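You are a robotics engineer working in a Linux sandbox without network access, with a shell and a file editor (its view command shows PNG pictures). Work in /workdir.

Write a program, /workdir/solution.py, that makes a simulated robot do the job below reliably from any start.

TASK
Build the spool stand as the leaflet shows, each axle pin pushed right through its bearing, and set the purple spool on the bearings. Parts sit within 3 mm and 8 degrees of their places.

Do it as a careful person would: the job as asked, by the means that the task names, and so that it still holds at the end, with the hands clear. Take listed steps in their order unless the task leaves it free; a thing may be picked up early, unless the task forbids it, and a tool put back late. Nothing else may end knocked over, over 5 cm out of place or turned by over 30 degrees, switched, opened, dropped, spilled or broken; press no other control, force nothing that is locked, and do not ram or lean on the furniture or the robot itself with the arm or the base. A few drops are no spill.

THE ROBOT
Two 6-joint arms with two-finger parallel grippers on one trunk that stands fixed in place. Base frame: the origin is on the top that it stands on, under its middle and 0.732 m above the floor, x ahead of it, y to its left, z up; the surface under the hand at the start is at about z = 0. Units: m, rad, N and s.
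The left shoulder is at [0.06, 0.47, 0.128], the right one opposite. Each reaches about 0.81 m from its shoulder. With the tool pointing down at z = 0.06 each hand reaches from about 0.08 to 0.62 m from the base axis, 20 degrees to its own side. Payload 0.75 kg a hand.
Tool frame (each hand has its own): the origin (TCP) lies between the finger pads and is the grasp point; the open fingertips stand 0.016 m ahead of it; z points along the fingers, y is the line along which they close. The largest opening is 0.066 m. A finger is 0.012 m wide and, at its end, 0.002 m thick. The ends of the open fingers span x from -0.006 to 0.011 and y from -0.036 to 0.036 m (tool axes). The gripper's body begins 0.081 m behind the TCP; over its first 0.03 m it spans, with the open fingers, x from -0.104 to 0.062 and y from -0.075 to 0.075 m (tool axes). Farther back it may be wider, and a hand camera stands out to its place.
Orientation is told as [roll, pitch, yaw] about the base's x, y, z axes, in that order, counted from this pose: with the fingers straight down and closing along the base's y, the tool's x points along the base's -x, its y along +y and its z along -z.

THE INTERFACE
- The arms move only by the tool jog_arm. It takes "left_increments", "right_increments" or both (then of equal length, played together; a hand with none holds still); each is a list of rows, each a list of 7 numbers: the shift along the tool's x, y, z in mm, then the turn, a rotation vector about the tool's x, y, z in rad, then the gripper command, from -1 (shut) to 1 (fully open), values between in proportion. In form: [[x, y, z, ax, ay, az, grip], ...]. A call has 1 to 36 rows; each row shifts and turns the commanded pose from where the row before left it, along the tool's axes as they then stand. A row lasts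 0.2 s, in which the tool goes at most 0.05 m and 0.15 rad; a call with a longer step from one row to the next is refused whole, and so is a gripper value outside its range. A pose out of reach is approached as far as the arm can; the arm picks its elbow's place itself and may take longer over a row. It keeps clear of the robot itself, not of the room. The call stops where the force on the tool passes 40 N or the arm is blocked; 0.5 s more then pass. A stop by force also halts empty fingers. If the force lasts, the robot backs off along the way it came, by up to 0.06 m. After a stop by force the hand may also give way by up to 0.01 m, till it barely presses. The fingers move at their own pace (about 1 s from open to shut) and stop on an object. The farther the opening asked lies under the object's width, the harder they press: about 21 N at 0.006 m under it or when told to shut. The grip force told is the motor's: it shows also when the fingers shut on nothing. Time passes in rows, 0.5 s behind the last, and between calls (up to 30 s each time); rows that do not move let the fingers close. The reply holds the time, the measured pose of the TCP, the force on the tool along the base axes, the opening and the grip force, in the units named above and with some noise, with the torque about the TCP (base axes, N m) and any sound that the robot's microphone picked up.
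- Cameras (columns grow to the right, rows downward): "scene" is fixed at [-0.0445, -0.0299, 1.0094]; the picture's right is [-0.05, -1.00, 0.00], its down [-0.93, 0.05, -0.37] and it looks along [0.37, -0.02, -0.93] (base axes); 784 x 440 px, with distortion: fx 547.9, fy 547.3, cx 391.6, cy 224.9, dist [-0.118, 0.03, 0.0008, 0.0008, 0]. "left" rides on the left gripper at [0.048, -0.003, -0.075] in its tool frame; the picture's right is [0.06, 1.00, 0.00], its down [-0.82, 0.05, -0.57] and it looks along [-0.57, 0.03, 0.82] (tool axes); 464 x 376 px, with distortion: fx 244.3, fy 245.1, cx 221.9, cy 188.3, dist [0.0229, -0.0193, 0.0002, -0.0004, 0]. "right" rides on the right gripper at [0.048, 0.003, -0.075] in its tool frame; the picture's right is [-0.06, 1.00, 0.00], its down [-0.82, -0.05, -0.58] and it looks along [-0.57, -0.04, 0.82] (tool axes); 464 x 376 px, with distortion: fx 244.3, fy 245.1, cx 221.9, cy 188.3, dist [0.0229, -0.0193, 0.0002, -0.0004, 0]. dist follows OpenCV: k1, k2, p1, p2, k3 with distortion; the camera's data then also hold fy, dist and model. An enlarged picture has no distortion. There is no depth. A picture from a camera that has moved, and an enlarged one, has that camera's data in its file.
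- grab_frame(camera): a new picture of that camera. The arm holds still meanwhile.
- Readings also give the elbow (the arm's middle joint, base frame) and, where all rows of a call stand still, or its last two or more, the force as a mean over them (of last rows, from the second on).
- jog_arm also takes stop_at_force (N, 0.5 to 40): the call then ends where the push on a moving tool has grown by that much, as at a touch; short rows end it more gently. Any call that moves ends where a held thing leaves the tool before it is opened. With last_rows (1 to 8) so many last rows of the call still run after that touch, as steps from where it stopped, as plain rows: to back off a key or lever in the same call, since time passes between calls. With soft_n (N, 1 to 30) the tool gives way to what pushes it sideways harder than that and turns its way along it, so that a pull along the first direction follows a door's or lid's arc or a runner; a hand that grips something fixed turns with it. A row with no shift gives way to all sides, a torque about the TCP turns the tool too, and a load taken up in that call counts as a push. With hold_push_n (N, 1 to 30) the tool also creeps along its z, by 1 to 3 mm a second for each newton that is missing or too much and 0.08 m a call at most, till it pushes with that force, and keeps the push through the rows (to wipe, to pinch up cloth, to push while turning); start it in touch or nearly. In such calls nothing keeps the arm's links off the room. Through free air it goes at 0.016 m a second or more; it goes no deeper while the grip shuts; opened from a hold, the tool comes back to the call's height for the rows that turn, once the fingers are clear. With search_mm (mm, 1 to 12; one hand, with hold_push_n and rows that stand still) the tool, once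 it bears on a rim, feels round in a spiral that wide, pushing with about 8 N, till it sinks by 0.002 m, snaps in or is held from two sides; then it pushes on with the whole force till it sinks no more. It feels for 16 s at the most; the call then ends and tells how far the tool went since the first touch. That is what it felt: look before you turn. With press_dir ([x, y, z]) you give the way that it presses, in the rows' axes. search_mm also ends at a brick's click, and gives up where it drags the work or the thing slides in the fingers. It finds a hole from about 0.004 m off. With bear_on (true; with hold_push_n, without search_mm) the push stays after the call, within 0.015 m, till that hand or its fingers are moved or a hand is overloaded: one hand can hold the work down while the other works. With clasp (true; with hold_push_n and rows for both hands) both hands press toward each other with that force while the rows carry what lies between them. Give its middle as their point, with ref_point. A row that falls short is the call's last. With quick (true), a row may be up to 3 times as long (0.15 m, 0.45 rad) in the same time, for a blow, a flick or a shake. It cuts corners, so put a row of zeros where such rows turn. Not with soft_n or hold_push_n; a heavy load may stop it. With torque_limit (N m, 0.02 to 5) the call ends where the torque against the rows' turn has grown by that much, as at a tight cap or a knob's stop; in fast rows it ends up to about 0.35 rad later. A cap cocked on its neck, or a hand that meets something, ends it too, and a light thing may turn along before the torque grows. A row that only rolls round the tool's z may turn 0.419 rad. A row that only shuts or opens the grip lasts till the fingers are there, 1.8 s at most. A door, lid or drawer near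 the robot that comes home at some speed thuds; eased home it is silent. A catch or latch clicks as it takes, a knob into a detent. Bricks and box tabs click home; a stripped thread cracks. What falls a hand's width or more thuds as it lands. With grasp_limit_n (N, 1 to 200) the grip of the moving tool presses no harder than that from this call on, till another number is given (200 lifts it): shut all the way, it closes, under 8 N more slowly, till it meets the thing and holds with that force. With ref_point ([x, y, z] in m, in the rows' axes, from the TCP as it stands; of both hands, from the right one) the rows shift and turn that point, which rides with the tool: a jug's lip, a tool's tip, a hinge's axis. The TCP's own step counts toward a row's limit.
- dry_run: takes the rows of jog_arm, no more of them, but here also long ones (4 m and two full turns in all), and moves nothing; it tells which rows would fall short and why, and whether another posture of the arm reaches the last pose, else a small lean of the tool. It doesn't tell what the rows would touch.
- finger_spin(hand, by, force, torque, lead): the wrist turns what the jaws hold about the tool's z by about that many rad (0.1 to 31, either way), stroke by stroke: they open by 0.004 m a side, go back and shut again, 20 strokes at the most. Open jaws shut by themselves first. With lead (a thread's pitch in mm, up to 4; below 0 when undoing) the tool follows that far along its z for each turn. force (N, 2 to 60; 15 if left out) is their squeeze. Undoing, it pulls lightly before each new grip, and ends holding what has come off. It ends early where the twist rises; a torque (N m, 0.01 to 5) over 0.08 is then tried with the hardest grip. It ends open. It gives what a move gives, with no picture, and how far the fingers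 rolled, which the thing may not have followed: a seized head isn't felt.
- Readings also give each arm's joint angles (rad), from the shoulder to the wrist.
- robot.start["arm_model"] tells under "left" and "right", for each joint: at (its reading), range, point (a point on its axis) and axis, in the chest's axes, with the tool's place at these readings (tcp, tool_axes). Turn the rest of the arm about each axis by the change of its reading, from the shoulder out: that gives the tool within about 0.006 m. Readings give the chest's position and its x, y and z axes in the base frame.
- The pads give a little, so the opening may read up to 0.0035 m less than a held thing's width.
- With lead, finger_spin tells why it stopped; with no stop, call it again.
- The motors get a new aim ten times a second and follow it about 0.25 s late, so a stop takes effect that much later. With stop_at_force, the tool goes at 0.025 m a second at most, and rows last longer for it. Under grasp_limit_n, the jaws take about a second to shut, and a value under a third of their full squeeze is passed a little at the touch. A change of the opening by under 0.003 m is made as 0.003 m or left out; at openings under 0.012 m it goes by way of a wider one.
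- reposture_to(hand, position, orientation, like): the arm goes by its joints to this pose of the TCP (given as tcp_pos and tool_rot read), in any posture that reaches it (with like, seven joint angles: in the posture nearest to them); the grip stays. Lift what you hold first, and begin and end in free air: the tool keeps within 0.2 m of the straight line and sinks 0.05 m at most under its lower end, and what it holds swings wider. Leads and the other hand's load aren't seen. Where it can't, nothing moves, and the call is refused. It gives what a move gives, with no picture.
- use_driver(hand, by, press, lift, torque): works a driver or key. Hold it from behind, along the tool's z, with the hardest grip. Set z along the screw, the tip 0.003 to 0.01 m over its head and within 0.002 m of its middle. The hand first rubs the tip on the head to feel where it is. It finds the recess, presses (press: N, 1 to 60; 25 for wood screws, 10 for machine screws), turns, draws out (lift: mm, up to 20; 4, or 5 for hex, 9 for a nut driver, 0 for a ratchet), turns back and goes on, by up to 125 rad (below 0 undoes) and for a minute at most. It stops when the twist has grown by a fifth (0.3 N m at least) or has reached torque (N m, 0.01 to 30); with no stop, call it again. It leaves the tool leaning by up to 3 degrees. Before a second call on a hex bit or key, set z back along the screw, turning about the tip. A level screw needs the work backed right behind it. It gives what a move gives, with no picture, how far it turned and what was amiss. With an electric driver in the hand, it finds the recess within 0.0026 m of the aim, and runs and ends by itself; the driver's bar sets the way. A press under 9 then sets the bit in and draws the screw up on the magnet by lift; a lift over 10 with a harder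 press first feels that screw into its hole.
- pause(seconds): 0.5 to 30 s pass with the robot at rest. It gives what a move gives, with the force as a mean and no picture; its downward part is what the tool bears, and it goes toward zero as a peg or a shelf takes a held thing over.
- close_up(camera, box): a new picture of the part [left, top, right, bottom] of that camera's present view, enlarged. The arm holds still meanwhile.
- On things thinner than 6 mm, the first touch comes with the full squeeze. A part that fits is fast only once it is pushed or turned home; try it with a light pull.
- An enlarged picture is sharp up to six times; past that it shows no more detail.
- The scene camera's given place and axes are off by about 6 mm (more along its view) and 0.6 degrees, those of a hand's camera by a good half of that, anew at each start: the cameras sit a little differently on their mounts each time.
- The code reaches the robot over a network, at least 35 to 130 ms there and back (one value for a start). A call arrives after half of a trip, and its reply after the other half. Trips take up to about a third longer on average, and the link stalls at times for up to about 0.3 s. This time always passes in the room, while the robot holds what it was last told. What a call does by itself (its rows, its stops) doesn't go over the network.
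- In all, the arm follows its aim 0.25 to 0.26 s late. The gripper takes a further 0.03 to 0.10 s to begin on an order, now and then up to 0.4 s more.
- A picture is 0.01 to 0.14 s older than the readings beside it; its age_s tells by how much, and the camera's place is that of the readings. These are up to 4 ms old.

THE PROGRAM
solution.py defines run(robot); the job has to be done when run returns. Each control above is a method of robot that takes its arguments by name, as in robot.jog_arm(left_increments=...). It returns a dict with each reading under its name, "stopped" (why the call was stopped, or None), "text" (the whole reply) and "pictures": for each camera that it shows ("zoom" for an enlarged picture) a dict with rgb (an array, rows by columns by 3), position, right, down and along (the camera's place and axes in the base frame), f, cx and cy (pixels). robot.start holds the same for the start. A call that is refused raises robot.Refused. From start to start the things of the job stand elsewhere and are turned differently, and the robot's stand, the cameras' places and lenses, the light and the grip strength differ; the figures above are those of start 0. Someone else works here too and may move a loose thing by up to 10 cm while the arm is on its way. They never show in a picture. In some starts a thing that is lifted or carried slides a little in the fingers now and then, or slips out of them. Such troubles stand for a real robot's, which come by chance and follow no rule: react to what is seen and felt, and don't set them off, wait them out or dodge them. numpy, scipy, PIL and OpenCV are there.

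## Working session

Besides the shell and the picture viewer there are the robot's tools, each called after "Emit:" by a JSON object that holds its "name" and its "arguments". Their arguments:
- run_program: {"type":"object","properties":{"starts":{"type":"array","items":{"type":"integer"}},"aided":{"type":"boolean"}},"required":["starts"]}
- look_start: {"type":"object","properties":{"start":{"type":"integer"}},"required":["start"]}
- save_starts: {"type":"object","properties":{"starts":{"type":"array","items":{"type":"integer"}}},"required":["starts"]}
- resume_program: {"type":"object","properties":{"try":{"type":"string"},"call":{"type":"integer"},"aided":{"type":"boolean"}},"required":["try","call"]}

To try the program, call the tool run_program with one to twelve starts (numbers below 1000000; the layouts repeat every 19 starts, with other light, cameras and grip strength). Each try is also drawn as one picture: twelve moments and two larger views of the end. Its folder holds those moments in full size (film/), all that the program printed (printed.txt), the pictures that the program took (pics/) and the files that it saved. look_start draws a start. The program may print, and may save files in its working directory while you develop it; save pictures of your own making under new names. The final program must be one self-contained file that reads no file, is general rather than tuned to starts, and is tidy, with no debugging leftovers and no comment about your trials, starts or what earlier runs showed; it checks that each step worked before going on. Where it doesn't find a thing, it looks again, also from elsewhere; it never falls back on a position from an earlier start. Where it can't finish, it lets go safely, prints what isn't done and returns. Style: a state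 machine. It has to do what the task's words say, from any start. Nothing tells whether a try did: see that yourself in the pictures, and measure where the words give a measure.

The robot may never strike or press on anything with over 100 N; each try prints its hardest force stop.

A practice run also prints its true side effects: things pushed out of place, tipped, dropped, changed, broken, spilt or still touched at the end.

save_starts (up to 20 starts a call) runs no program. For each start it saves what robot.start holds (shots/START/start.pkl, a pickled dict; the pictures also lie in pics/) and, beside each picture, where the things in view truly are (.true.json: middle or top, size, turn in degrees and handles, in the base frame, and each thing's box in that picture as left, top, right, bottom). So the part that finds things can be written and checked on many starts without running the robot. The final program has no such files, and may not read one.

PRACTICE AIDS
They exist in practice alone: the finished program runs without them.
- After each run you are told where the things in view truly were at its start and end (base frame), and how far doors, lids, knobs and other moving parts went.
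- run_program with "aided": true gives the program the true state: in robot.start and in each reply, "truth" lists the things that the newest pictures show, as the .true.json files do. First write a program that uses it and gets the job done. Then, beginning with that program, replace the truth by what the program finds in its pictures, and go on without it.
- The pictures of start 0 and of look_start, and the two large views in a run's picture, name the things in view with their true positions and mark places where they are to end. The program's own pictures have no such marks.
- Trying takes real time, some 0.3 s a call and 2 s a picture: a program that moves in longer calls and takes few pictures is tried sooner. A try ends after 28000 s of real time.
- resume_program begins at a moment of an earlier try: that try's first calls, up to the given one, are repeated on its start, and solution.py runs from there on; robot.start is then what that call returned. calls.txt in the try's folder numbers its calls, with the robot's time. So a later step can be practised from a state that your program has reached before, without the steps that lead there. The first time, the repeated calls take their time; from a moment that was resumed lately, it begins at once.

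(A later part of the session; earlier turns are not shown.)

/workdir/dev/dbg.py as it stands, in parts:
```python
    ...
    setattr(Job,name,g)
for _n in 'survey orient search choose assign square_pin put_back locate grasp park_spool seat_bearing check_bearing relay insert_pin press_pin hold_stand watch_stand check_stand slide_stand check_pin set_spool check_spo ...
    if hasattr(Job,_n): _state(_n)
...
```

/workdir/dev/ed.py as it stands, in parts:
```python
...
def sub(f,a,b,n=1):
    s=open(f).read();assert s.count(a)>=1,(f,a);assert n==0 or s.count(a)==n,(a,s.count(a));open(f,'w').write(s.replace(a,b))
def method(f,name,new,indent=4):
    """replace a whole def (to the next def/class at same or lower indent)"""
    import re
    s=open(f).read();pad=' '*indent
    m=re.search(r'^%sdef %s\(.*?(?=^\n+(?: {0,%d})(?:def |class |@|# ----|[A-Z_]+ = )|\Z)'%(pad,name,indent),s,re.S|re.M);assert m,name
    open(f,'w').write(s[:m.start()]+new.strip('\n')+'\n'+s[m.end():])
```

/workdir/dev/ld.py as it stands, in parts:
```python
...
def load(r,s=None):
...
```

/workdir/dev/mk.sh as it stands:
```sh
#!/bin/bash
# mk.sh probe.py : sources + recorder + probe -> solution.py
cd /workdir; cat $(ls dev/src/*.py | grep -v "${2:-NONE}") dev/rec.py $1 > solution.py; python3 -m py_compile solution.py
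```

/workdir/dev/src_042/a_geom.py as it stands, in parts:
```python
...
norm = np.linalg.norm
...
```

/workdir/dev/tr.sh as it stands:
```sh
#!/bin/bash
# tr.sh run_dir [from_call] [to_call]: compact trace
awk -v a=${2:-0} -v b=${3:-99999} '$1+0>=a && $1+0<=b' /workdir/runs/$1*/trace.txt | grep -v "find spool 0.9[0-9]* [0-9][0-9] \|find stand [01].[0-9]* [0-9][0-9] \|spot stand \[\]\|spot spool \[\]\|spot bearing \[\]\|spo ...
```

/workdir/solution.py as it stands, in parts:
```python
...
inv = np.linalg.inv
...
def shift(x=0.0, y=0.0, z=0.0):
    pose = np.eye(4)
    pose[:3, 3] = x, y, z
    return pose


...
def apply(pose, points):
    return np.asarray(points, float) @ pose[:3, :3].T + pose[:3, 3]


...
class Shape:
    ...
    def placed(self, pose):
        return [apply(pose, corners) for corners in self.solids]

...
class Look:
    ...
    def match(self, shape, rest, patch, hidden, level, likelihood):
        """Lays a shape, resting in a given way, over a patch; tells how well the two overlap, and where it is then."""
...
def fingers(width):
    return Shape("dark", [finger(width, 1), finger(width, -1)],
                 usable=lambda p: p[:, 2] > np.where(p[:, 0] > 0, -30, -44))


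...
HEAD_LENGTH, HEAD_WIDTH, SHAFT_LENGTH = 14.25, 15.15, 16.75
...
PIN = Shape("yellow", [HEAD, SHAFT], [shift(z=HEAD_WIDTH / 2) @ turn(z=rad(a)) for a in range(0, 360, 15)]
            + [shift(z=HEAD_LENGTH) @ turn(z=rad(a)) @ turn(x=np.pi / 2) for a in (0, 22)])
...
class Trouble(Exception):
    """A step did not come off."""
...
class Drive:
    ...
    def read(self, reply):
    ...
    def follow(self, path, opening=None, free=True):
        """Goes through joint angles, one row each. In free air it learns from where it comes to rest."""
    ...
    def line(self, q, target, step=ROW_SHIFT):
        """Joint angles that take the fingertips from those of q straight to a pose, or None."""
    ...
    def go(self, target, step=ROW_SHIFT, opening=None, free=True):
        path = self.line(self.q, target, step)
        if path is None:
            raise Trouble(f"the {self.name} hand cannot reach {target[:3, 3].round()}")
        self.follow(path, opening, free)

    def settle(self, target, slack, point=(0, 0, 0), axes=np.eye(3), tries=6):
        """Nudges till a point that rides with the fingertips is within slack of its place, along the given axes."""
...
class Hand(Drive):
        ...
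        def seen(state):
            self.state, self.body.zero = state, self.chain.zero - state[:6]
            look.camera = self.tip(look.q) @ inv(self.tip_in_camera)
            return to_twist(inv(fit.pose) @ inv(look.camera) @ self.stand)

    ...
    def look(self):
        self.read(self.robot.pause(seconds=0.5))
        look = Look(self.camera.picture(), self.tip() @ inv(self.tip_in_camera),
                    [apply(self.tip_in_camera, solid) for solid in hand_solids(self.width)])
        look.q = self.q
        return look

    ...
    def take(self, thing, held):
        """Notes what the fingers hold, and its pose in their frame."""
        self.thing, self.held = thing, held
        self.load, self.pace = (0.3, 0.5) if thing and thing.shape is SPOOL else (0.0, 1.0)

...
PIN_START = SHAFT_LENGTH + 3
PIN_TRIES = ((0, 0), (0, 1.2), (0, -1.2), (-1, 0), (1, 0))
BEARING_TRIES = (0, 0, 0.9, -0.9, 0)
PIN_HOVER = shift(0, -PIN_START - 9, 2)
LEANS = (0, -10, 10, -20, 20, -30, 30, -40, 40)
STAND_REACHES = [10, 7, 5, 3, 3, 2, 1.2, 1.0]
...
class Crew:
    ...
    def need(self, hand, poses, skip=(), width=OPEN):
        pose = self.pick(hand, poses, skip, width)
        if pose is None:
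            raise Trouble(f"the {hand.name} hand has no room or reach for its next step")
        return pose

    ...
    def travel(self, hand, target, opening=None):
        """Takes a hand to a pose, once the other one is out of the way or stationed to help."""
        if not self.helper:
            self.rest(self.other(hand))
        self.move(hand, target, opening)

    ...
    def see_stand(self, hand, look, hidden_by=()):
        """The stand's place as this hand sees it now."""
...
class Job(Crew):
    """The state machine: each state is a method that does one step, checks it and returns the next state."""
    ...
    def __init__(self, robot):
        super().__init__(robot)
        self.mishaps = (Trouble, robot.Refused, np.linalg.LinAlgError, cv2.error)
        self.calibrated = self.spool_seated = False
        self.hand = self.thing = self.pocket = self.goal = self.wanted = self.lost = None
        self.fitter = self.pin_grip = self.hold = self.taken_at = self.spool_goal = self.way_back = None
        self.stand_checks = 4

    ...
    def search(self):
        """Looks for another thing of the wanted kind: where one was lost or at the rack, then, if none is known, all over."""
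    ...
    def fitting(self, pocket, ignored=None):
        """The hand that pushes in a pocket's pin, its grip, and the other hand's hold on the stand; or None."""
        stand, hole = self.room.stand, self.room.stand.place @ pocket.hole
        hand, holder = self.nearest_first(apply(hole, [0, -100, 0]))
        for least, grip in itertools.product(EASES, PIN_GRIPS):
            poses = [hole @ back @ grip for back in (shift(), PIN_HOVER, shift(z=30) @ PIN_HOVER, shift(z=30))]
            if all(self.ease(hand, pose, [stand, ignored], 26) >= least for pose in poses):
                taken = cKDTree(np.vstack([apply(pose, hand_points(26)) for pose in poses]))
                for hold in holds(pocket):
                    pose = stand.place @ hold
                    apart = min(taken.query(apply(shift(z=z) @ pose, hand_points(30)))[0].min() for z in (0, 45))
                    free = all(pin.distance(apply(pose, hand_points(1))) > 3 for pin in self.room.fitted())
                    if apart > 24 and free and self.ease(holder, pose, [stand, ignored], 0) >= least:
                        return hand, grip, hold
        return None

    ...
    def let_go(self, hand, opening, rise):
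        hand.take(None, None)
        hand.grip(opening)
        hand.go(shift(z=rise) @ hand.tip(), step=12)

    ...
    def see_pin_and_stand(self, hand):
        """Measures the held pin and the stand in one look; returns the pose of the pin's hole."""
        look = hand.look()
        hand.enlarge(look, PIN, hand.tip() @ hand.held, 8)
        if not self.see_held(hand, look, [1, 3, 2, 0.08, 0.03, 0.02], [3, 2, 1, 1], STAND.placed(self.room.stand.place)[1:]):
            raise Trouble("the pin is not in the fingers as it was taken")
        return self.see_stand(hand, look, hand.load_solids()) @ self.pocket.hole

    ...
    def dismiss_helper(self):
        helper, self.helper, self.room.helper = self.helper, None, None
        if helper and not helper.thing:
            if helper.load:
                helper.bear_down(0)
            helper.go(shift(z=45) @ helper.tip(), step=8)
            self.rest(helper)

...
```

```bash
cd /workdir && cat dev/src/*.py > solution.py; cat > dev/t_ins.py <<'E'
import glob,re,numpy as np
rows=[]
for f in sorted(glob.glob('/workdir/runs/0[34]*/trace.txt')):
    if int(f.split('/')[3][:3])<30: continue
    L=open(f).read().split('\n');i=0
    for i,l in enumerate(L):
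        if ' INSERT_PIN' in l:
            fs=[];pin=None
            for m in L[i+1:]:
                if re.match(r'\d+ [A-Z]',m): break
                a=re.search(r'find stand ([\d.]+) (\d+)',m)
                if a: fs.append((float(a[1]),int(a[2])))
                a=re.search(r'pin in hand \[(.*?)\]',m)
                if a and not pin: pin=a[1]
            if fs: rows.append((fs[0][1],f.split('/')[3],l.split()[0],l.split()[2],pin,fs))
rows.sort(key=lambda r:r[0]);print(len(rows))
for r in rows[:22]: print(r)
print(np.percentile([r[0] for r in rows],[5,10,25,50,75]))
print(sorted((min(s for s,c in r[5]),r[1],r[2]) for r in rows)[:10])
E
python dev/t_ins.py; cat dev/rec.py
```

```text
309
(178, '030_start39', '215', 'right', ' -0.2 -10.2  -1.8', [(0.71, 178), (0.94, 419), (0.96, 423), (0.97, 416), (0.94, 490), (0.92, 257)])
(190, '043_start1006', '291', 'right', '-0.2 -9.9 -2.2', [(0.7, 190), (0.92, 564), (0.93, 565), (0.89, 527), (0.99, 303)])
(232, '030_start39', '154', 'right', ' -0.1 -10.2  -3.8', [(0.91, 232), (0.88, 348), (0.88, 352), (0.89, 422), (0.98, 287)])
(249, '030_start103', '238', 'right', '-0.2 -9.6 -3.5', [(0.93, 249), (0.98, 489), (0.98, 486), (0.77, 222)])
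(252, '037_start65', '920', 'right', '-0.1 -8.7 -2.2', [(0.87, 252), (0.58, 338), (0.59, 404), (0.6, 384), (0.56, 348), (0.62, 385), (0.61, 400), (0.61, 389), (0.56, 330), (0.61, 387), (0.59, 394), (0.59, 368), (0.61, 385), (0.59, 359), (0.59, 398), (0.59, 383), (0.59, 377), (0.58, 385), (0.6, 405)])
(252, '040_start80', '204', 'right', '-0.2 -9.8 -5.6', [(0.87, 252), (0.82, 326), (0.82, 329), (0.82, 304), (0.84, 395), (1.0, 271)])
(254, '037_start52', '267', 'right', ' -0.1 -10.2  -3.1', [(0.98, 254), (0.98, 448), (0.97, 522), (0.92, 263)])
(255, '037_start65', '619', 'right', '-0.1 -9.2 -2.7', [(0.87, 255), (0.56, 321), (0.61, 422), (0.59, 368), (0.82, 419), (0.57, 339), (0.61, 414), (0.59, 378), (0.58, 386), (0.58, 385), (0.59, 359), (0.81, 411), (0.56, 300), (0.57, 394), (0.59, 407), (0.57, 394), (0.58, 404), (0.6, 374), (0.82, 416), (0.58, 338)])
(259, '032_start44', '257', 'right', ' -0.2 -10.7  -3.4', [(0.89, 259), (0.99, 430), (0.99, 424), (0.98, 492), (0.94, 253)])
(259, '037_start52', '170', 'right', '-0.1 -9.7 -2.3', [(0.91, 259), (0.89, 402), (0.9, 467), (1.0, 294)])
(259, '037_start65', '1064', 'right', '-0.1 -9.  -2.9', [(0.88, 259), (0.72, 400), (0.57, 314), (0.62, 403), (0.57, 390), (0.61, 405), (0.63, 392), (0.61, 399), (0.81, 420), (0.56, 336), (0.61, 407), (0.83, 407), (0.78, 410), (0.55, 330)])
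(259, '037_start68', '199', 'right', ' -0.1 -10.6  -3.9', [(0.87, 259), (0.81, 380), (0.84, 450), (1.0, 294)])
(260, '035_start204', '214', 'right', '-0.1 -7.8 -0.6', [(0.88, 260), (0.95, 500), (0.97, 457), (0.97, 476), (0.89, 242)])
(261, '030_start36', '334', 'left', '-0.1 -7.8 -0.8', [(0.95, 261), (0.99, 499), (0.99, 513), (0.97, 507), (0.98, 491), (0.88, 236)])
(261, '037_start65', '315', 'right', ' -0.1 -10.1  -3.4', [(0.89, 261), (0.57, 329), (0.61, 419), (0.59, 398), (0.65, 374), (0.58, 395), (0.61, 396), (0.83, 421), (0.59, 342), (0.63, 413), (0.8, 425), (0.68, 380), (0.57, 332), (0.59, 401), (0.59, 410), (0.82, 414), (0.57, 340), (0.77, 432), (0.58, 338), (0.76, 418), (0.61, 332)])
(262, '030_start36', '245', 'right', ' -0.1 -10.   -2.8', [(0.97, 262), (0.99, 452), (0.97, 437), (0.97, 478), (0.98, 504), (0.99, 269)])
(262, '037_start65', '763', 'right', '-0.1 -8.7 -2. ', [(0.89, 262), (0.55, 309), (0.61, 409), (0.61, 402), (0.58, 394), (0.61, 398), (0.59, 378), (0.56, 387), (0.59, 416), (0.81, 419), (0.56, 330), (0.78, 424), (0.57, 321), (0.6, 397), (0.61, 411), (0.82, 421), (0.59, 354), (0.62, 422), (0.55, 381), (0.63, 407), (0.61, 409)])
(264, '032_start42', '159', 'right', ' -0.2 -10.3  -2.7', [(0.9, 264), (0.91, 417), (0.92, 415), (0.91, 403), (0.93, 482), (0.98, 310)])
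(266, '032_start49', '170', 'right', '-0.1 -9.3 -3.4', [(0.9, 266), (0.92, 426), (0.92, 424), (0.91, 423), (0.96, 468), (1.0, 276)])
(266, '040_start85', '260', 'right', '-0.1 -8.2 -3.1', [(0.88, 266), (0.99, 488), (0.99, 437), (0.99, 507), (0.82, 236)])
(267, '030_start19', '156', 'right', '-0.1 -8.8 -4. ', [(0.92, 267), (0.93, 416), (0.95, 457), (0.92, 448), (0.95, 485), (1.0, 259)])
(267, '030_start35', '226', 'right', ' -0.1 -10.6  -3.6', [(0.98, 267), (0.99, 381), (0.99, 362), (0.99, 370), (1.0, 394), (0.99, 371), (0.99, 373), (0.99, 368), (1.0, 398), (1.0, 358), (1.0, 367), (0.99, 371), (0.99, 396), (0.99, 368), (1.0, 360), (0.98, 369), (0.99, 437), (0.99, 272)])
[262. 272. 291. 327. 363.]
[(0.07, '030_start39', '322'), (0.55, '037_start65', '1064'), (0.55, '037_start65', '763'), (0.56, '037_start65', '619'), (0.56, '037_start65', '920'), (0.57, '037_start65', '315'), (0.57, '037_start65', '482'), (0.62, '030_start19', '312'), (0.64, '040_start81', '371'), (0.66, '036_start51', '376')]

# ======== dev recorder
import pickle as _pk, time as _tm
np.set_printoptions(precision=2,suppress=True,linewidth=170)
class Rec:
    def __init__(s,robot):
        s._r=robot;s.start=robot.start;s.Refused=robot.Refused;s.log=[];s.n=0;s.last=robot.start
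    def __getattr__(s,k):
        f=getattr(s._r,k)
        def g(**kw):
            r=f(**kw);s.n+=1
            d={a:b for a,b in r.items() if a!='pictures'}
            d['pictures']={c:{a:b for a,b in p.items() if a!='rgb'} for c,p in r.get('pictures',{}).items()}
            s.log.append((s.n,k,kw,d));s.last=r
            return r
        return g
    def save(s):
        _pk.dump((dict(s.start,pictures={c:{a:b for a,b in p.items() if a!='rgb'} for c,p in s.start['pictures'].items()}),s.log),open('rec.pkl','wb'))
```

```bash
cd /workdir && cat > dev/t_ins2.py <<'E'
import glob,re,pickle,numpy as np
np.set_printoptions(precision=1,suppress=True,linewidth=170)
first=[];push=[]
for f in sorted(glob.glob('/workdir/runs/0[34]*/trace.txt')):
    if int(f.split('/')[3][:3])<30 or 'start65' in f: continue
    L=open(f).read().split('\n')
    try: st,log=pickle.load(open(f.replace('trace.txt','rec.pkl'),'rb'))
    except Exception: continue
    for i,l in enumerate(L):
        if ' INSERT_PIN' in l:
            tips=[]
            for m in L[i+1:]:
                if re.match(r'\d+ [A-Z]',m): break
                a=re.search(r'^(\d+).*tip at hole \[(.*?)\]',m)
                if a: tips.append((int(a[1]),np.array(a[2].split(),float)))
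            if not tips: continue
            first.append(tips[0][1]-[0,-12,2])
            n=tips[-1][0];h=l.split()[2]
            e=[e for e in log if e[0]==n+1]
            if e and e[0][1]=='jog_arm' and tips[-1][1][1]>2:
                F=np.array(e[0][3][h+'_wrist_force']);push.append((np.linalg.norm(F),F,f.split('/')[3],n+1,len(e[0][2][h+'_increments']),tips[-1][1]))
first=np.array(first);print(len(first),first.std(0),first.min(0),first.max(0))
push.sort(key=lambda r:-r[0]);print(np.percentile([p[0] for p in push],[5,25,50,75,95,100]))
for p in push[:10]: print(p)
E
python dev/t_ins2.py; grep -n "SHAFT_LENGTH\b.*=\|RAIL_HALF.*=\|WALL_Y.*=" dev/src/*.py | head -5; sed -n 1,400p runs/042_start1004/calls.txt | sed -n 205,224p; for n in 242 259; do cat runs/042_start1004/pics/${n}_right.json; echo; done
```

```text
299 [2.  2.3 1.5] [ -6.2 -13.5  -6.3] [7.6 3.9 3.2]
[ 2.   3.7  6.   9.2 15.9 34.5]
(np.float64(34.51101273506763), array([-19.8, -27.6,  -6.1]), '030_start35', 185, 11, array([0.6, 2.5, 0.6]))
(np.float64(23.601271152207033), array([-14.3, -18.3,  -4.2]), '035_start201', 212, 11, array([-0.6,  3.6,  0.5]))
(np.float64(22.82564347395271), array([-12.1, -18.8,  -4.6]), '036_start54', 254, 11, array([-0.2,  3.1, -0.3]))
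(np.float64(20.805287789405845), array([-10.6, -17.1,  -5.3]), '030_start33', 181, 11, array([-0.8,  2.3, -1.2]))
(np.float64(17.960512242138307), array([10.3, 13.2,  6.5]), '040_start76', 231, 11, array([ 0.3,  3.2, -0.1]))
(np.float64(17.47998855834866), array([10.1, 12.7,  6.5]), '030_start19', 177, 11, array([ 0.3,  3.3, -0. ]))
(np.float64(17.076299364909246), array([ -8.6, -14.2,  -4. ]), '036_start52', 191, 11, array([-0.1,  3.6,  0.6]))
(np.float64(16.6024094636893), array([ -4.6, -15.8,  -2.2]), '036_start61', 292, 10, array([0.4, 3.8, 0.3]))
(np.float64(16.519079877523446), array([ 9.2, 11.8,  7. ]), '035_start204', 169, 10, array([ 0.3,  4.8, -0.5]))
(np.float64(16.338298565028122), array([-10.3,  12.1,  -3.8]), '030_start35', 372, 11, array([-0.2,  2.8, -0.3]))
dev/src/b_wshapes.py:8:RAIL_Y, RAIL_HALF, SLOT_HALF, RAIL_END, RAIL_TOP = 23.5, 7.97, 3.8, 55.0, 25.7
dev/src/b_wshapes.py:11:WALL_Y = RAIL_Y + RAIL_HALF
dev/src/b_wshapes.py:96:HEAD_LENGTH, HEAD_WIDTH, SHAFT_LENGTH = 14.25, 15.15, 16.75
dev/src/e_room.py:56:        self.hole = shift(x, side * WALL_Y, AXLE_Z) @ turn(z=np.pi * (side > 0))
205 313.9 s grab_frame
206 313.9 s close_up
207 316.1 s jog_arm
208 317.5 s jog_arm
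209 318.7 s jog_arm
210 319.7 s pause
211 319.8 s grab_frame
212 319.8 s close_up
213 321.9 s jog_arm
214 322.7 s jog_arm
215 324.1 s jog_arm
216 325.8 s jog_arm
217 328.6 s jog_arm
218 330.8 s jog_arm
219 331.6 s reposture_to
220 336.6 s jog_arm
221 341.8 s jog_arm
222 342.6 s reposture_to
223 342.7 s grab_frame
224 342.9 s grab_frame
{"position": [0.4105, 0.0139, 0.1122], "right": [0.9958, -0.0823, -0.0419], "down": [-0.0432, -0.816, 0.5764], "along": [-0.0816, -0.5721, -0.8161], "f": 244.3, "cx": 221.9, "cy": 188.3, "fy": 245.1, "dist": [0.0229, -0.0193, 0.0002, -0.0004, 0], "model": "radial", "age_s": 0.035}
{"position": [0.3455, -0.0045, 0.1327], "right": [0.0837, 0.9964, 0.0068], "down": [0.7179, -0.065, 0.6931], "along": [0.6911, -0.0531, -0.7208], "f": 244.3, "cx": 221.9, "cy": 188.3, "fy": 245.1, "dist": [0.0229, -0.0193, 0.0002, -0.0004, 0], "model": "radial", "age_s": 0.039}
```

```bash
cd /workdir && cat dev/ed.py; cat dev/inj.py; sed -n 1,30p dev/src/a_geom.py; grep -n "def raised" -A4 dev/src/*.py
```

```text
V='/workdir/dev/src/b_vision.py';S='/workdir/dev/src/b_wshapes.py';J='/workdir/dev/src/f_job.py';R='/workdir/dev/src/e_room.py';A='/workdir/dev/src/c_arm.py';H='/workdir/dev/src/d_hand.py';G='/workdir/dev/src/a_geom.py';D='/workdir/dev/dbg.py'
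def sub(f,a,b,n=1):
    s=open(f).read();assert s.count(a)>=1,(f,a);assert n==0 or s.count(a)==n,(a,s.count(a));open(f,'w').write(s.replace(a,b))
def method(f,name,new,indent=4):
    """replace a whole def (to the next def/class at same or lower indent)"""
    import re
    s=open(f).read();pad=' '*indent
    m=re.search(r'^%sdef %s\(.*?(?=^\n+(?: {0,%d})(?:def |class |@|# ----|[A-Z_]+ = )|\Z)'%(pad,name,indent),s,re.S|re.M);assert m,name
    open(f,'w').write(s[:m.start()]+new.strip('\n')+'\n'+s[m.end():])

# ======== dev: one deliberate drop per try
_CASES=[('PIN','grasp'),('PIN','relay'),('PIN','hold_stand'),('PIN','hold_stand'),('PIN','insert_pin'),('BEARING','seat_bearing')]
_INJ={}
_play0=Drive.play
def _play(self,rows,**m):
    import inspect,zlib
    if not _INJ:
        rng=np.random.default_rng(zlib.crc32(np.asarray(self.robot.start['pictures']['scene']['rgb']).tobytes()))
        _INJ.update(case=_CASES[rng.integers(len(_CASES))],part=rng.uniform(.25,1),skip=rng.integers(2),done=False,seen=[])
    shape,state=_INJ['case'];thing=getattr(self,'thing',None)
    if not _INJ['done'] and thing and thing.shape is globals()[shape] and len(rows)>3 and state in [f.function for f in inspect.stack(0)]:
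        if thing not in _INJ['seen']: _INJ['seen'].append(thing)
        if len(_INJ['seen'])>_INJ['skip']:
            _INJ['done']=True;n=max(1,int(len(rows)*_INJ['part']))
            _play0(self,rows[:n]);w=float((self.width+9)/OPEN*2-1)
            _play0(self,[[0]*6+[w]]);_play0(self,[[0]*6+[-1.]])
            print('INJECTED',shape,state,'call',self.robot.n,(self.tip()@self.held)[:3,3].round())
            self.command,self.synced=self.chain.forward(self.q)[0],False
            raise Trouble('injected: the held thing left the tool')
    return _play0(self,rows,**m)
Drive.play=_play
"""Builds the spool stand: four bearings, four axle pins, then the spool on top.

Things are found by their colour and then measured by fitting their shapes to the edges in the pictures.
Job is the state machine. From "choose" it runs one of these chains, and from any trouble it goes to "recover":

    at first      survey, orient
    to take       search, assign, locate, grasp, and then park_spool, relay or one of the next three
    a bearing     seat_bearing, check_bearing
    a pin         hold_stand, insert_pin, check_pin, press_pin
    the spool     watch_stand, set_spool, check_spool
    the stand     check_stand, slide_stand (after the pins, whose pushes shift it)

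Lengths are in mm and angles in rad. A pose is a 4 x 4 matrix; "a_in_b" takes points of frame a to frame b.
"""
import functools
import itertools

import cv2
import numpy as np
from scipy.spatial import cKDTree
from scipy.spatial.transform import Rotation

inv = np.linalg.inv
norm = np.linalg.norm
rad = np.radians


# ---------------------------------------------------------------- geometry

def unit(v):
dev/src/a_geom.py:98:def raised(pose, height):
dev/src/a_geom.py-99-    """The pose lifted to a height, unless it is higher already."""
dev/src/a_geom.py-100-    return shift(z=max(0, height - pose[2, 3])) @ pose
dev/src/a_geom.py-101-
dev/src/a_geom.py-102-
```

```bash
cd /workdir && cat > /tmp/e.py <<'E'
import sys;sys.path.insert(0,'dev')
from ed import *
method(J,'insert_pin','''
    def bring_pin(self, offset):
        """Takes the held pin to a place by its hole."""
        hand, stand = self.hand, self.room.stand
        self.travel(hand, self.need(hand, [stand.place @ self.pocket.hole @ offset @ inv(hand.held)], [stand], 24))

    def insert_pin(self):
        """Sets the held pin's tip into its hole. Where too little shows from before the hole, it looks from above it."""
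        self.bring_pin(PIN_HOVER)
        try:
            self.hole = self.see_pin_and_stand(self.hand)
        except Trouble:
            self.bring_pin(PIN_ABOVE)
            self.hole = self.see_pin_and_stand(self.hand)
            self.bring_pin(PIN_HOVER)
        for aside in PIN_TRIES:
            for slack in (0.7, 0.9, 1.1):
                if norm(self.line_up(-2.5, aside)[::2] - aside) < slack:
                    break
            if self.line_up(3.5, aside)[1] > 2:
                return self.push_pin
        self.line_up(-4, (0, 0))
        raise Trouble("the pin does not find its hole")

    def push_pin(self):
        """Pushes the pin in and lets go. One that does not go in is drawn out again and kept in the fingers."""
        def stands_out(hole):
            return (inv(hole) @ hand.tip() @ held)[1, 3] < -8

        hand, pocket, pin, held = self.hand, self.pocket, self.hand.thing, self.hand.held
        push = hand.line(hand.q, self.hole @ shift(y=3) @ inv(held), 2)
        if push is None:
            raise Trouble("the hole is out of reach")
        hand.take(None, None)
        pocket.has_pin = True
        try:
            hand.follow(push, free=False)
        except Trouble as trouble:
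            print(f"The push was cut short: {trouble}")
        if stands_out(self.hole) or stands_out(self.see_stand(hand, hand.look(), PIN.placed(hand.tip() @ held)) @ pocket.hole):
            hand.go(hand.tip() @ held @ shift(y=-PIN_START) @ inv(held), step=3, free=False)
            hand.take(pin, held)
            pocket.has_pin = False
            raise Trouble("the pin does not go in")
        hand.follow([hand.q], free=False)
        self.let_go(hand, 26, 22)
        self.dismiss_helper()
        return self.check_pin
''')
method(J,'line_up','''
    def line_up(self, depth, aside):
        """Brings the held pin's tip to a depth in its hole, that far off the axis; returns where in the hole it is then seen."""
        hand, tip = self.hand, [0, SHAFT_LENGTH, 0]
        aim = self.hole @ shift(aside[0], depth - SHAFT_LENGTH, aside[1]) @ inv(hand.held)
        hand.go(aim, step=6 if depth < 0 else 1.5, free=depth < 0)
        hand.settle(aim, [0.6, 1.2, 0.6], apply(hand.held, tip), self.hole[:3, :3], 6 if depth < 0 else 2)
        self.hole = self.see_pin_and_stand(hand)
        return apply(inv(self.hole) @ hand.tip() @ hand.held, tip)
''')
sub(J,"PIN_HOVER = shift(0, -PIN_START - 9, 2)\n","PIN_HOVER, PIN_ABOVE = shift(0, -PIN_START - 9, 2), shift(z=30)\n")
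sub(J,"for back in (shift(), PIN_HOVER, shift(z=30) @ PIN_HOVER, shift(z=30))]","for back in (shift(), PIN_HOVER, PIN_ABOVE @ PIN_HOVER, PIN_ABOVE)]")
sub(J,"self.fitter = self.pin_grip = self.hold = self.taken_at","self.fitter = self.pin_grip = self.hold = self.hole = self.taken_at")
sub(G,"hold_stand, insert_pin, check_pin","hold_stand, insert_pin, push_pin, check_pin")
sub(D,"relay insert_pin press_pin","relay insert_pin push_pin press_pin")
E
python /tmp/e.py && cat > dev/inj2.py <<'E'

# ======== dev: the first look before the hole fails for pins 2 and 3; the push of pins 1 and 4 starts beside the hole
_N={'look':0,'ins':0,'did':set()}
_sps=Job.see_pin_and_stand
def _sps2(self,hand):
    import inspect
    k=self.room.pockets.index(self.pocket)
    if inspect.stack(0)[1].function=='insert_pin' and k in(1,2) and ('look',k) not in _N['did']:
        _N['did'].add(('look',k));print('INJECTED no look',k,_R[0].n);raise Trouble('injected')
    return _sps(self,hand)
Job.see_pin_and_stand=_sps2
_pp=Job.push_pin
def push_pin(self):
    k=self.room.pockets.index(self.pocket)
    if k in(0,3) and ('push',k) not in _N['did']:
        _N['did'].add(('push',k));print('INJECTED push beside the hole',k,_R[0].n)
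        self.line_up(-2.5,(0,0));self.line_up(-1.5,(3.5,0));self.hole=self.hole@shift(x=3.5)
    return _pp(self)
Job.push_pin=push_pin
E
cat dev/src/*.py > solution.py; python dev/lint.py solution.py; cat dev/dbg.py dev/inj2.py > /tmp/p.py; dev/mk.sh /tmp/p.py
```

```text
unused []
local parts {'eye'}
2097 lines; >130: []
>120: 47
blank runs []
```

Emit:
{"name": "run_program", "arguments": {"starts": [1004,1006,90], "aided": false}}

```text
start 1004: the program ran to its end; ended at 796 s after 487 calls; force stops 1, the hardest at 40 N; side effects: none; picture: runs/044_start1004/film.png
truly, at the start (base frame, m): ball bearing middle [0.434, 0.315, 0.02], turned 0.0 degrees; axle pin middle [0.321, 0.315, 0.017], turned -90.0 degrees; ball bearing middle [0.434, 0.267, 0.02], turned 0.0 degrees; axle pin middle [0.321, 0.263, 0.017], turned -90.0 degrees; ball bearing middle [0.434, 0.219, 0.02], turned 0.0 degrees; axle pin middle [0.321, 0.211, 0.017], turned -90.0 degrees; ball bearing middle [0.434, 0.171, 0.02], turned 0.0 degrees; axle pin middle [0.321, 0.159, 0.017], turned -90.0 degrees; small filament spool middle [0.378, -0.242, 0.079], turned -161.0 degrees; stand base middle [0.365, 0.025, 0.022], turned -90.0 degrees; stand kit board middle [0.375, 0.025, 0.009], turned -90.0 degrees; spool stand leaflet middle [0.635, 0.041, 0.133], turned -90.0 degrees
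truly, at the end (base frame, m): ball bearing middle [0.329, 0.049, 0.026], turned 180.0 degrees; axle pin middle [0.329, 0.056, 0.026], turned -180.0 degrees; ball bearing middle [0.402, 0.049, 0.026], turned 0.0 degrees; axle pin middle [0.402, 0.056, 0.026], turned -180.0 degrees; small filament spool middle [0.366, 0.024, 0.098], turned 90.0 degrees
INJECTED push beside the hole 0 180
The push was cut short: the right hand stopped: stopped in row 8 (right hand): the force on the tool passed its limit at 40 N (the readings are from after the stop); the commanded pose is now the measured one
Trouble in push_pin: the pin does not go in
INJECTED no look 1 280
INJECTED no look 2 335
INJECTED push beside the hole 3 402
The stand is built and the spool is on it.
calls 487

start 1006: the program ran to its end; ended at 984 s after 599 calls; force stops 1, the hardest at 40 N; side effects: none; picture: runs/044_start1006/film.png
truly, at the start (base frame, m): ball bearing middle [0.283, 0.315, 0.02], turned 0.0 degrees; axle pin middle [0.171, 0.315, 0.017], turned -90.0 degrees; ball bearing middle [0.283, 0.267, 0.02], turned 0.0 degrees; axle pin middle [0.171, 0.263, 0.017], turned -90.0 degrees; ball bearing middle [0.283, 0.219, 0.02], turned 0.0 degrees; axle pin middle [0.171, 0.211, 0.017], turned -90.0 degrees; ball bearing middle [0.283, 0.171, 0.02], turned 0.0 degrees; axle pin middle [0.171, 0.159, 0.017], turned -90.0 degrees; small filament spool middle [0.32, -0.239, 0.079], turned -83.0 degrees; stand base middle [0.215, 0.025, 0.022], turned -90.0 degrees; stand kit board middle [0.225, 0.025, 0.009], turned -90.0 degrees; spool stand leaflet middle [0.494, 0.023, 0.133], turned -91.0 degrees
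truly, at the end (base frame, m): ball bearing middle [0.179, 0.05, 0.026], turned 1.0 degrees; axle pin middle [0.179, 0.056, 0.026], turned -180.0 degrees; ball bearing middle [0.252, 0.05, 0.026], turned -1.0 degrees; axle pin middle [0.252, 0.057, 0.026], turned -180.0 degrees; ball bearing middle [0.179, 0.003, 0.026], turned 1.0 degrees; axle pin middle [0.179, -0.004, 0.026], turned 0.0 degrees; small filament spool middle [0.216, 0.026, 0.098], turned -90.0 degrees
INJECTED push beside the hole 0 234
The push was cut short: the right hand stopped: stopped in row 10 (right hand): the force on the tool passed its limit at 40 N (the readings are from after the stop); the commanded pose is now the measured one
Trouble in push_pin: the pin does not go in
INJECTED no look 1 343
INJECTED no look 2 399
INJECTED push beside the hole 3 482
Trouble in push_pin: the pin does not go in
The stand is built and the spool is on it.
calls 599

start 90: the program ran to its end; ended at 791 s after 503 calls; force stops 1, the hardest at 40 N; side effects: none; picture: runs/044_start90/film.png
truly, at the start (base frame, m): ball bearing middle [0.383, 0.315, 0.02], turned 0.0 degrees; axle pin middle [0.271, 0.315, 0.017], turned -90.0 degrees; ball bearing middle [0.383, 0.267, 0.02], turned 0.0 degrees; axle pin middle [0.271, 0.263, 0.017], turned -90.0 degrees; ball bearing middle [0.383, 0.219, 0.02], turned 0.0 degrees; axle pin middle [0.271, 0.211, 0.017], turned -90.0 degrees; ball bearing middle [0.383, 0.171, 0.02], turned 0.0 degrees; axle pin middle [0.271, 0.159, 0.017], turned -90.0 degrees; small filament spool middle [0.315, -0.224, 0.079], turned -14.0 degrees; stand base middle [0.315, 0.025, 0.022], turned -90.0 degrees; stand kit board middle [0.325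, 0.025, 0.009], turned -90.0 degrees; spool stand leaflet middle [0.592, -0.011, 0.133], turned -89.0 degrees
truly, at the end (base frame, m): ball bearing middle [0.279, 0.002, 0.026], turned 180.0 degrees; axle pin middle [0.279, 0.057, 0.026], turned -180.0 degrees; ball bearing middle [0.352, 0.003, 0.026], turned 0.0 degrees; axle pin middle [0.352, 0.056, 0.026], turned -180.0 degrees; ball bearing middle [0.279, 0.05, 0.026], turned -180.0 degrees; axle pin middle [0.279, -0.005, 0.026], turned 0.0 degrees; ball bearing middle [0.352, 0.05, 0.026], turned -1.0 degrees; axle pin middle [0.352, -0.004, 0.026], turned 0.0 degrees; small filament spool middle [0.316, 0.027, 0.098], turned 90.0 degrees
INJECTED push beside the hole 0 197
The push was cut short: the right hand stopped: stopped in row 13 (right hand): the force on the tool passed its limit at 40 N (the readings are from after the stop); the commanded pose is now the measured one
Trouble in push_pin: the pin does not go in
INJECTED no look 1 300
INJECTED no look 2 353
INJECTED push beside the hole 3 416
The stand is built and the spool is on it.
calls 503
```

```bash
cd /workdir && cat dev/src/*.py > solution.py; dev/tr.sh 044_start1006 340 362; echo ----; dev/tr.sh 044_start1004 402 440;  echo ----; dev/tr.sh 044_start90 416 455
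```

```text
340 settle True [0.7 0.3 0.5 -0 -0.2 -0.1] q [1.2 0.14 2.09 0.31 0.54 2.53]
341 go [1.2 1.1 -0.7 0.2 -0.2 0.1] w 0.0 [0.4 -0.7 -1.7]
342 bear [1.1 -3.1 14.7] [1.01, -2.55, 14.43] [184.4 55.9 15.6]
342 INSERT_PIN right t 561.1
347 find pin 1.0 75 at [186.3 -13.1 56.9 -0.5 0 0.6] moved [0.2 0.5 -0.3 -0.5 0 -0 ]
347 find stand 0.88 593 at [224.3 25.3 9.5 0.4 -0.1 2.3] moved [1.9 8.1 0.5 0.4 -0.1 1.6]
347 pin in hand [-0.2 -9.6 -2.6] tip at hole [-2.9 11.6 29.5] [-0.9 0.2 -1.7]
352 settle True [0.2 -0.1 -0.1 0.7 -0.1 -0.1] q [1.2 0.25 1.95 0.27 0.63 2.62]
355 find pin 0.97 145 at [190 -26.6 27.1 -0.9 0 2.3] moved [0 -0 0.1 -0.6 -0.1 -0.1]
355 find stand 0.91 566 at [223.2 25.2 9 0.1 -0.2 2.3] moved [-1 0.3 -0 0.1 -0.2 0 ]
355 pin in hand [-0.2 -9.5 -2.8] tip at hole [0.7 -2.2 0.1] [-1.1 0.3 0 ]
359 settle True [0.2 -0.4 0.5 -0 -0.1 0.1] q [1.2 0.25 1.97 0.29 0.6 2.6 ]
362 find pin 0.97 144 at [189.1 -26.5 26.4 0 -0.2 2.2] moved [0 -0 0.1 -0.2 -0.1 0 ]
362 find stand 0.94 567 at [223.1 25.5 9.1 0.2 -0.2 2.3] moved [-0.1 0.3 0.1 0.2 -0.2 0 ]
362 pin in hand [-0.2 -9.5 -2.9] tip at hole [0.1 -2.3 -0.4] [-0.2 0 -0.1]
----
402 find pin 1.0 118 at [331.4 73.2 26.5 -0.1 0.3 179.7] moved [-0 -0 -0.2 0 -0 0 ]
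402 find stand 0.94 501 at [366.8 28.5 9 -0.2 0 -0.5] moved [0.1 0.1 0 -0.2 0 -0 ]
402 pin in hand [-0.1 -8.6 -2.9] tip at hole [-0.3 3.9 -0.3] [-0.1 0.1 0.2]
404 settle True [0 0.1 0.5 0.5 -0.9 0.2] q [0.81 0.34 1.83 0.46 0.73 2.08]
407 find pin 1.0 146 at [331.4 79.3 26.5 1.5 2.9 179.3] moved [0 0 -0.1 1 -0.1 0 ]
407 find stand 0.96 529 at [366.9 28.8 9.1 -0.3 -0.1 -0.4] moved [0.1 0.2 0.1 -0.3 -0.1 0.1]
407 pin in hand [-0.1 -8.7 -2.7] tip at hole [-0.1 -2 0.3] [1.6 -1 -0.2]
409 settle True [-0.1 -1.2 0.1 -0.4 -0.2 -0.3] q [0.83 0.33 1.83 0.39 0.73 2.16]
412 find pin 1.0 152 at [327.9 79.8 26.6 0.2 0.9 179.9] moved [0 0 -0.2 0.6 -0 0 ]
412 find stand 0.94 513 at [366.8 28.9 9.1 -0.2 0.1 -0.4] moved [-0.1 0.1 0.1 -0.2 0.1 -0 ]
412 pin in hand [-0.1 -8.8 -2.5] tip at hole [3.2 -2.3 -0.2] [0.4 -0.1 0.3]
412 PUSH_PIN left t 
415 find stand 0.95 247 at [366.9 28.6 8.7 -0.3 -0.1 -0.3] moved [0.2 -0.3 -0.3 -0.3 -0.1 0.2]
417 grip 26 -> 26.0
419 bear [-5.3 -6.6 -1.2] [-4.61, -5.41, -0.4] [348.3 -10.2 15.4]
421 CHECK_PIN left t 680.9
425 find stand 1.0 370 at [366.8 28.4 9.9 -0.3 -0.6 -0.2] moved [-0.2 -0.3 0.9 -0.3 -0.6 0.1]
426 find head 0.99 198 at [330.9 60.6 27 16.2 0.1 178.9] moved [-0.1 -0.4 -0.2 -0.2 -10.9 -0.1]
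426 find head 1.0 197 at [330.9 60.6 27 16.3 -0 178.9] moved [-0.2 -0.4 -0.2 -0.3 4 -0.1]
426 find head 0.97 152 at [330.6 60.7 26.7 -18.5 0.3 178.9] moved [0.3 -0.5 -0.4 -0.1 -3.8 0.1]
427 CHECK_STAND left t 
432 find stand 0.87 1102 at [367.1 29.1 9.1 -0.2 -0.1 -0.1] moved [0.4 0.4 0.1 -0.2 -0.1 0.2]
432 way back [-3.6 -2.6 0 0 0 -0.2]
432 SLIDE_STAND left t 
435 find stand 1.0 381 at [368 28.6 9.1 0.2 0.2 -0.2] moved [1.1 -0.7 0.1 0.2 0.2 -0.1]
437 settle True [0.7 -0.8 0.2 -0.3 -0.2 0.1] q [0.91 0.67 1.18 0.05 1.29 0.9 ]
438 grip 0 -> 15.2
----
416 find pin 1.0 118 at [283.4 68.1 26.2 -0.5 2.8 179.7] moved [-0 -0 -0.6 1.1 -0 -0.2]
416 find stand 0.96 507 at [319.1 24 9.2 -0.2 -0 -0.1] moved [0.1 0.3 0.2 -0.2 -0 0 ]
416 pin in hand [-0.1 -9.4 -1.7] tip at hole [-0.2 4.3 -0.3] [1.6 0.3 -0.2]
419 settle True [0.4 -0.2 -0.3 -0.3 0.5 -0.3] q [0.96 0.27 1.93 0.28 0.68 2.25]
422 find pin 0.99 154 at [282.8 74.9 27.2 0.8 -2.3 -179.9] moved [0 0.1 -0.1 1.5 -0 0.1]
422 find stand 0.97 532 at [319.2 24.2 9.3 -0.3 -0.1 -0.1] moved [0.1 0.2 0.3 -0.3 -0.1 0.1]
422 pin in hand [-0.1 -9.5 -1.4] tip at hole [0.3 -2.3 0.6] [1.2 0.4 0.2]
424 settle True [-0.6 1 -0.2 0.2 0.3 0.1] q [0.97 0.27 1.92 0.26 0.7 2.27]
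427 find pin 0.99 144 at [280.3 73.3 27.3 -0.5 -3.6 179.8] moved [0 -0.1 0.3 -2.7 -0.1 0 ]
427 find stand 0.99 543 at [319.3 24.1 9.3 -0.4 -0 -0 ] moved [0.2 -0.2 0.3 -0.4 -0 0 ]
427 pin in hand [-0.1 -9.3 -2.1] tip at hole [3.2 -0.9 -0.4] [-2.6 0.3 -0.1]
427 PUSH_PIN left t 
430 find stand 0.95 266 at [319.9 23.6 9.3 -0.2 -0 0.5] moved [0.6 -0.5 0.3 -0.2 -0 0.5]
432 grip 26 -> 25.9
434 bear [-3.5 -3.6 0 ] [-2.33, -3.87, -0.79] [301.7 -14.5 16 ]
436 CHECK_PIN left t 680.3
440 find stand 1.0 334 at [319.5 23.2 9.7 -0.1 -0.6 0.6] moved [-0.4 -0.5 0.7 -0.1 -0.6 0.1]
441 find head 1.0 215 at [283.3 54.3 27.1 6.8 -0.7 179.5] moved [-0.2 0 -0.1 -0.6 -4.9 -1 ]
441 find head 1.0 215 at [283.2 54.3 27.1 6.9 -0.7 179.5] moved [-0.3 0 -0 -0.6 10.1 -0.9]
441 find head 1.0 215 at [283.3 54.3 27.1 6.7 -0.8 179.5] moved [-0.2 0 -0.1 -0.5 -19.8 -1.1]
442 CHECK_STAND left t 
447 find stand 0.94 1114 at [320 24.1 9.1 -0.3 -0.3 0.7] moved [0.6 0.9 0.1 -0.3 -0.3 0.2]
447 way back [-6.9 -1.5 0 0 0 -0.9]
447 SLIDE_STAND left t 
450 find stand 1.0 368 at [320.4 23.9 8.9 0.3 0.1 0.6] moved [0.6 -0.6 -0.1 0.3 0.1 -0.1]
452 settle True [-0.7 0.1 -0.9 0.3 0.1 -0.2] q [1.02 0.59 1.34 -0.03 1.21 0.99]
453 grip 0 -> 15.2
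```

```bash
cd /workdir && for f in runs/0[2-4]*/printed.txt; do r=$(echo $f | cut -d/ -f2); n=${r:0:3}; if [ $((10#$n)) -ge 20 ]; then grep -h "left the tool\|not in the fingers\|Not done" $f | grep -v inject | sed "s/^/$r: /" | cut -c1-150; fi; done; ls -d runs/* | cut -d/ -f2 | cut -c1-3 | uniq -c | tr '\n' ' '
```

```text
020_start0: Not done: 1 bearing(s), 4 pin(s), 1 spool not in place.
021_start0: Not done: 4 pin(s), 1 spool not in place.
022_start0: Trouble in grasp: the left hand stopped: stopped in row 5 (left hand): the held thing left the tool; the commanded pose is now the measure
022_start0: Not done: 1 spool not in place.
024_start1: Trouble in grasp: the left hand stopped: stopped in row 5 (left hand): the held thing left the tool; the commanded pose is now the measure
024_start1: Not done: 1 pin(s), 1 spool not in place.
024_start4: Not done: 4 pin(s), 1 spool not in place.
025_start12: Trouble in grasp: the left hand stopped: stopped in row 5 (left hand): the held thing left the tool; the commanded pose is now the measur
025_start12: Not done: 1 spool not in place.
025_start16: Not done: 4 pin(s), 1 spool not in place.
025_start18: Not done: 4 pin(s), 1 spool not in place.
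026_start18: Not done: 3 pin(s), 1 spool not in place.
027_start22: Not done: 4 bearing(s), 4 pin(s), 1 spool not in place.
029_start103: Not done: 4 bearing(s), 4 pin(s), 1 spool not in place.
029_start118: Trouble in grasp: the left hand stopped: stopped in row 5 (left hand): the held thing left the tool; the commanded pose is now the measu
029_start19: Not done: 4 bearing(s), 4 pin(s), 1 spool not in place.
029_start23: Trouble in set_spool: the right hand stopped: stopped in row 5 (right hand): the held thing left the tool; the commanded pose is now the 
030_start35: Trouble in grasp: the left hand stopped: stopped in row 5 (left hand): the held thing left the tool; the commanded pose is now the measur
030_start38: Not done: 2 bearing(s), 4 pin(s), 1 spool not in place.
031_start38: Not done: 2 bearing(s), 4 pin(s), 1 spool not in place.
032_start45: Not done: 4 bearing(s), 4 pin(s), 1 spool not in place.
035_start207: Trouble in grasp: the left hand stopped: stopped in row 5 (left hand): the held thing left the tool; the commanded pose is now the measu
035_start220: Trouble in grasp: the left hand stopped: stopped in row 5 (left hand): the held thing left the tool; the commanded pose is now the measu
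036_start52: Not done: 1 pin(s), 1 spool not in place.
036_start61: Trouble in grasp: the left hand stopped: stopped in row 5 (left hand): the held thing left the tool; the commanded pose is now the measur
037_start65: Not done: 3 pin(s), 1 spool not in place.
038_start65: Not done: 3 pin(s), 1 spool not in place.
040_start77: Trouble in grasp: the left hand stopped: stopped in row 5 (left hand): the held thing left the tool; the commanded pose is now the measur
040_start79: Trouble in grasp: the left hand stopped: stopped in row 5 (left hand): the held thing left the tool; the commanded pose is now the measur
042_start1009: Trouble in grasp: the left hand stopped: stopped in row 5 (left hand): the held thing left the tool; the commanded pose is now the meas
      1 002       1 003       1 004       1 005       4 006       2 007       2 008       1 009       1 010       1 011       1 012       1 013       1 014       2 015       4 016       2 017       2 018       1 019       1 020       1 021       2 022       1 023       4 024      10 025       1 026       8 027      12 029      12 030       1 031      12 032      12 035      12 036      12 037       1 038       1 039      12 040       4 041      12 042       2 043       3 044 
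```

```bash
cd /workdir && cat dev/src/*.py > solution.py && python dev/lint.py solution.py && grep -c "INJECT\|trace.txt\|pickle" solution.py; tail -4 solution.py
```

```text
unused []
local parts {'eye'}
2097 lines; >130: []
>120: 47
blank runs []
0

def run(robot):
    job = Job(robot)
    job.run(job.survey)
```

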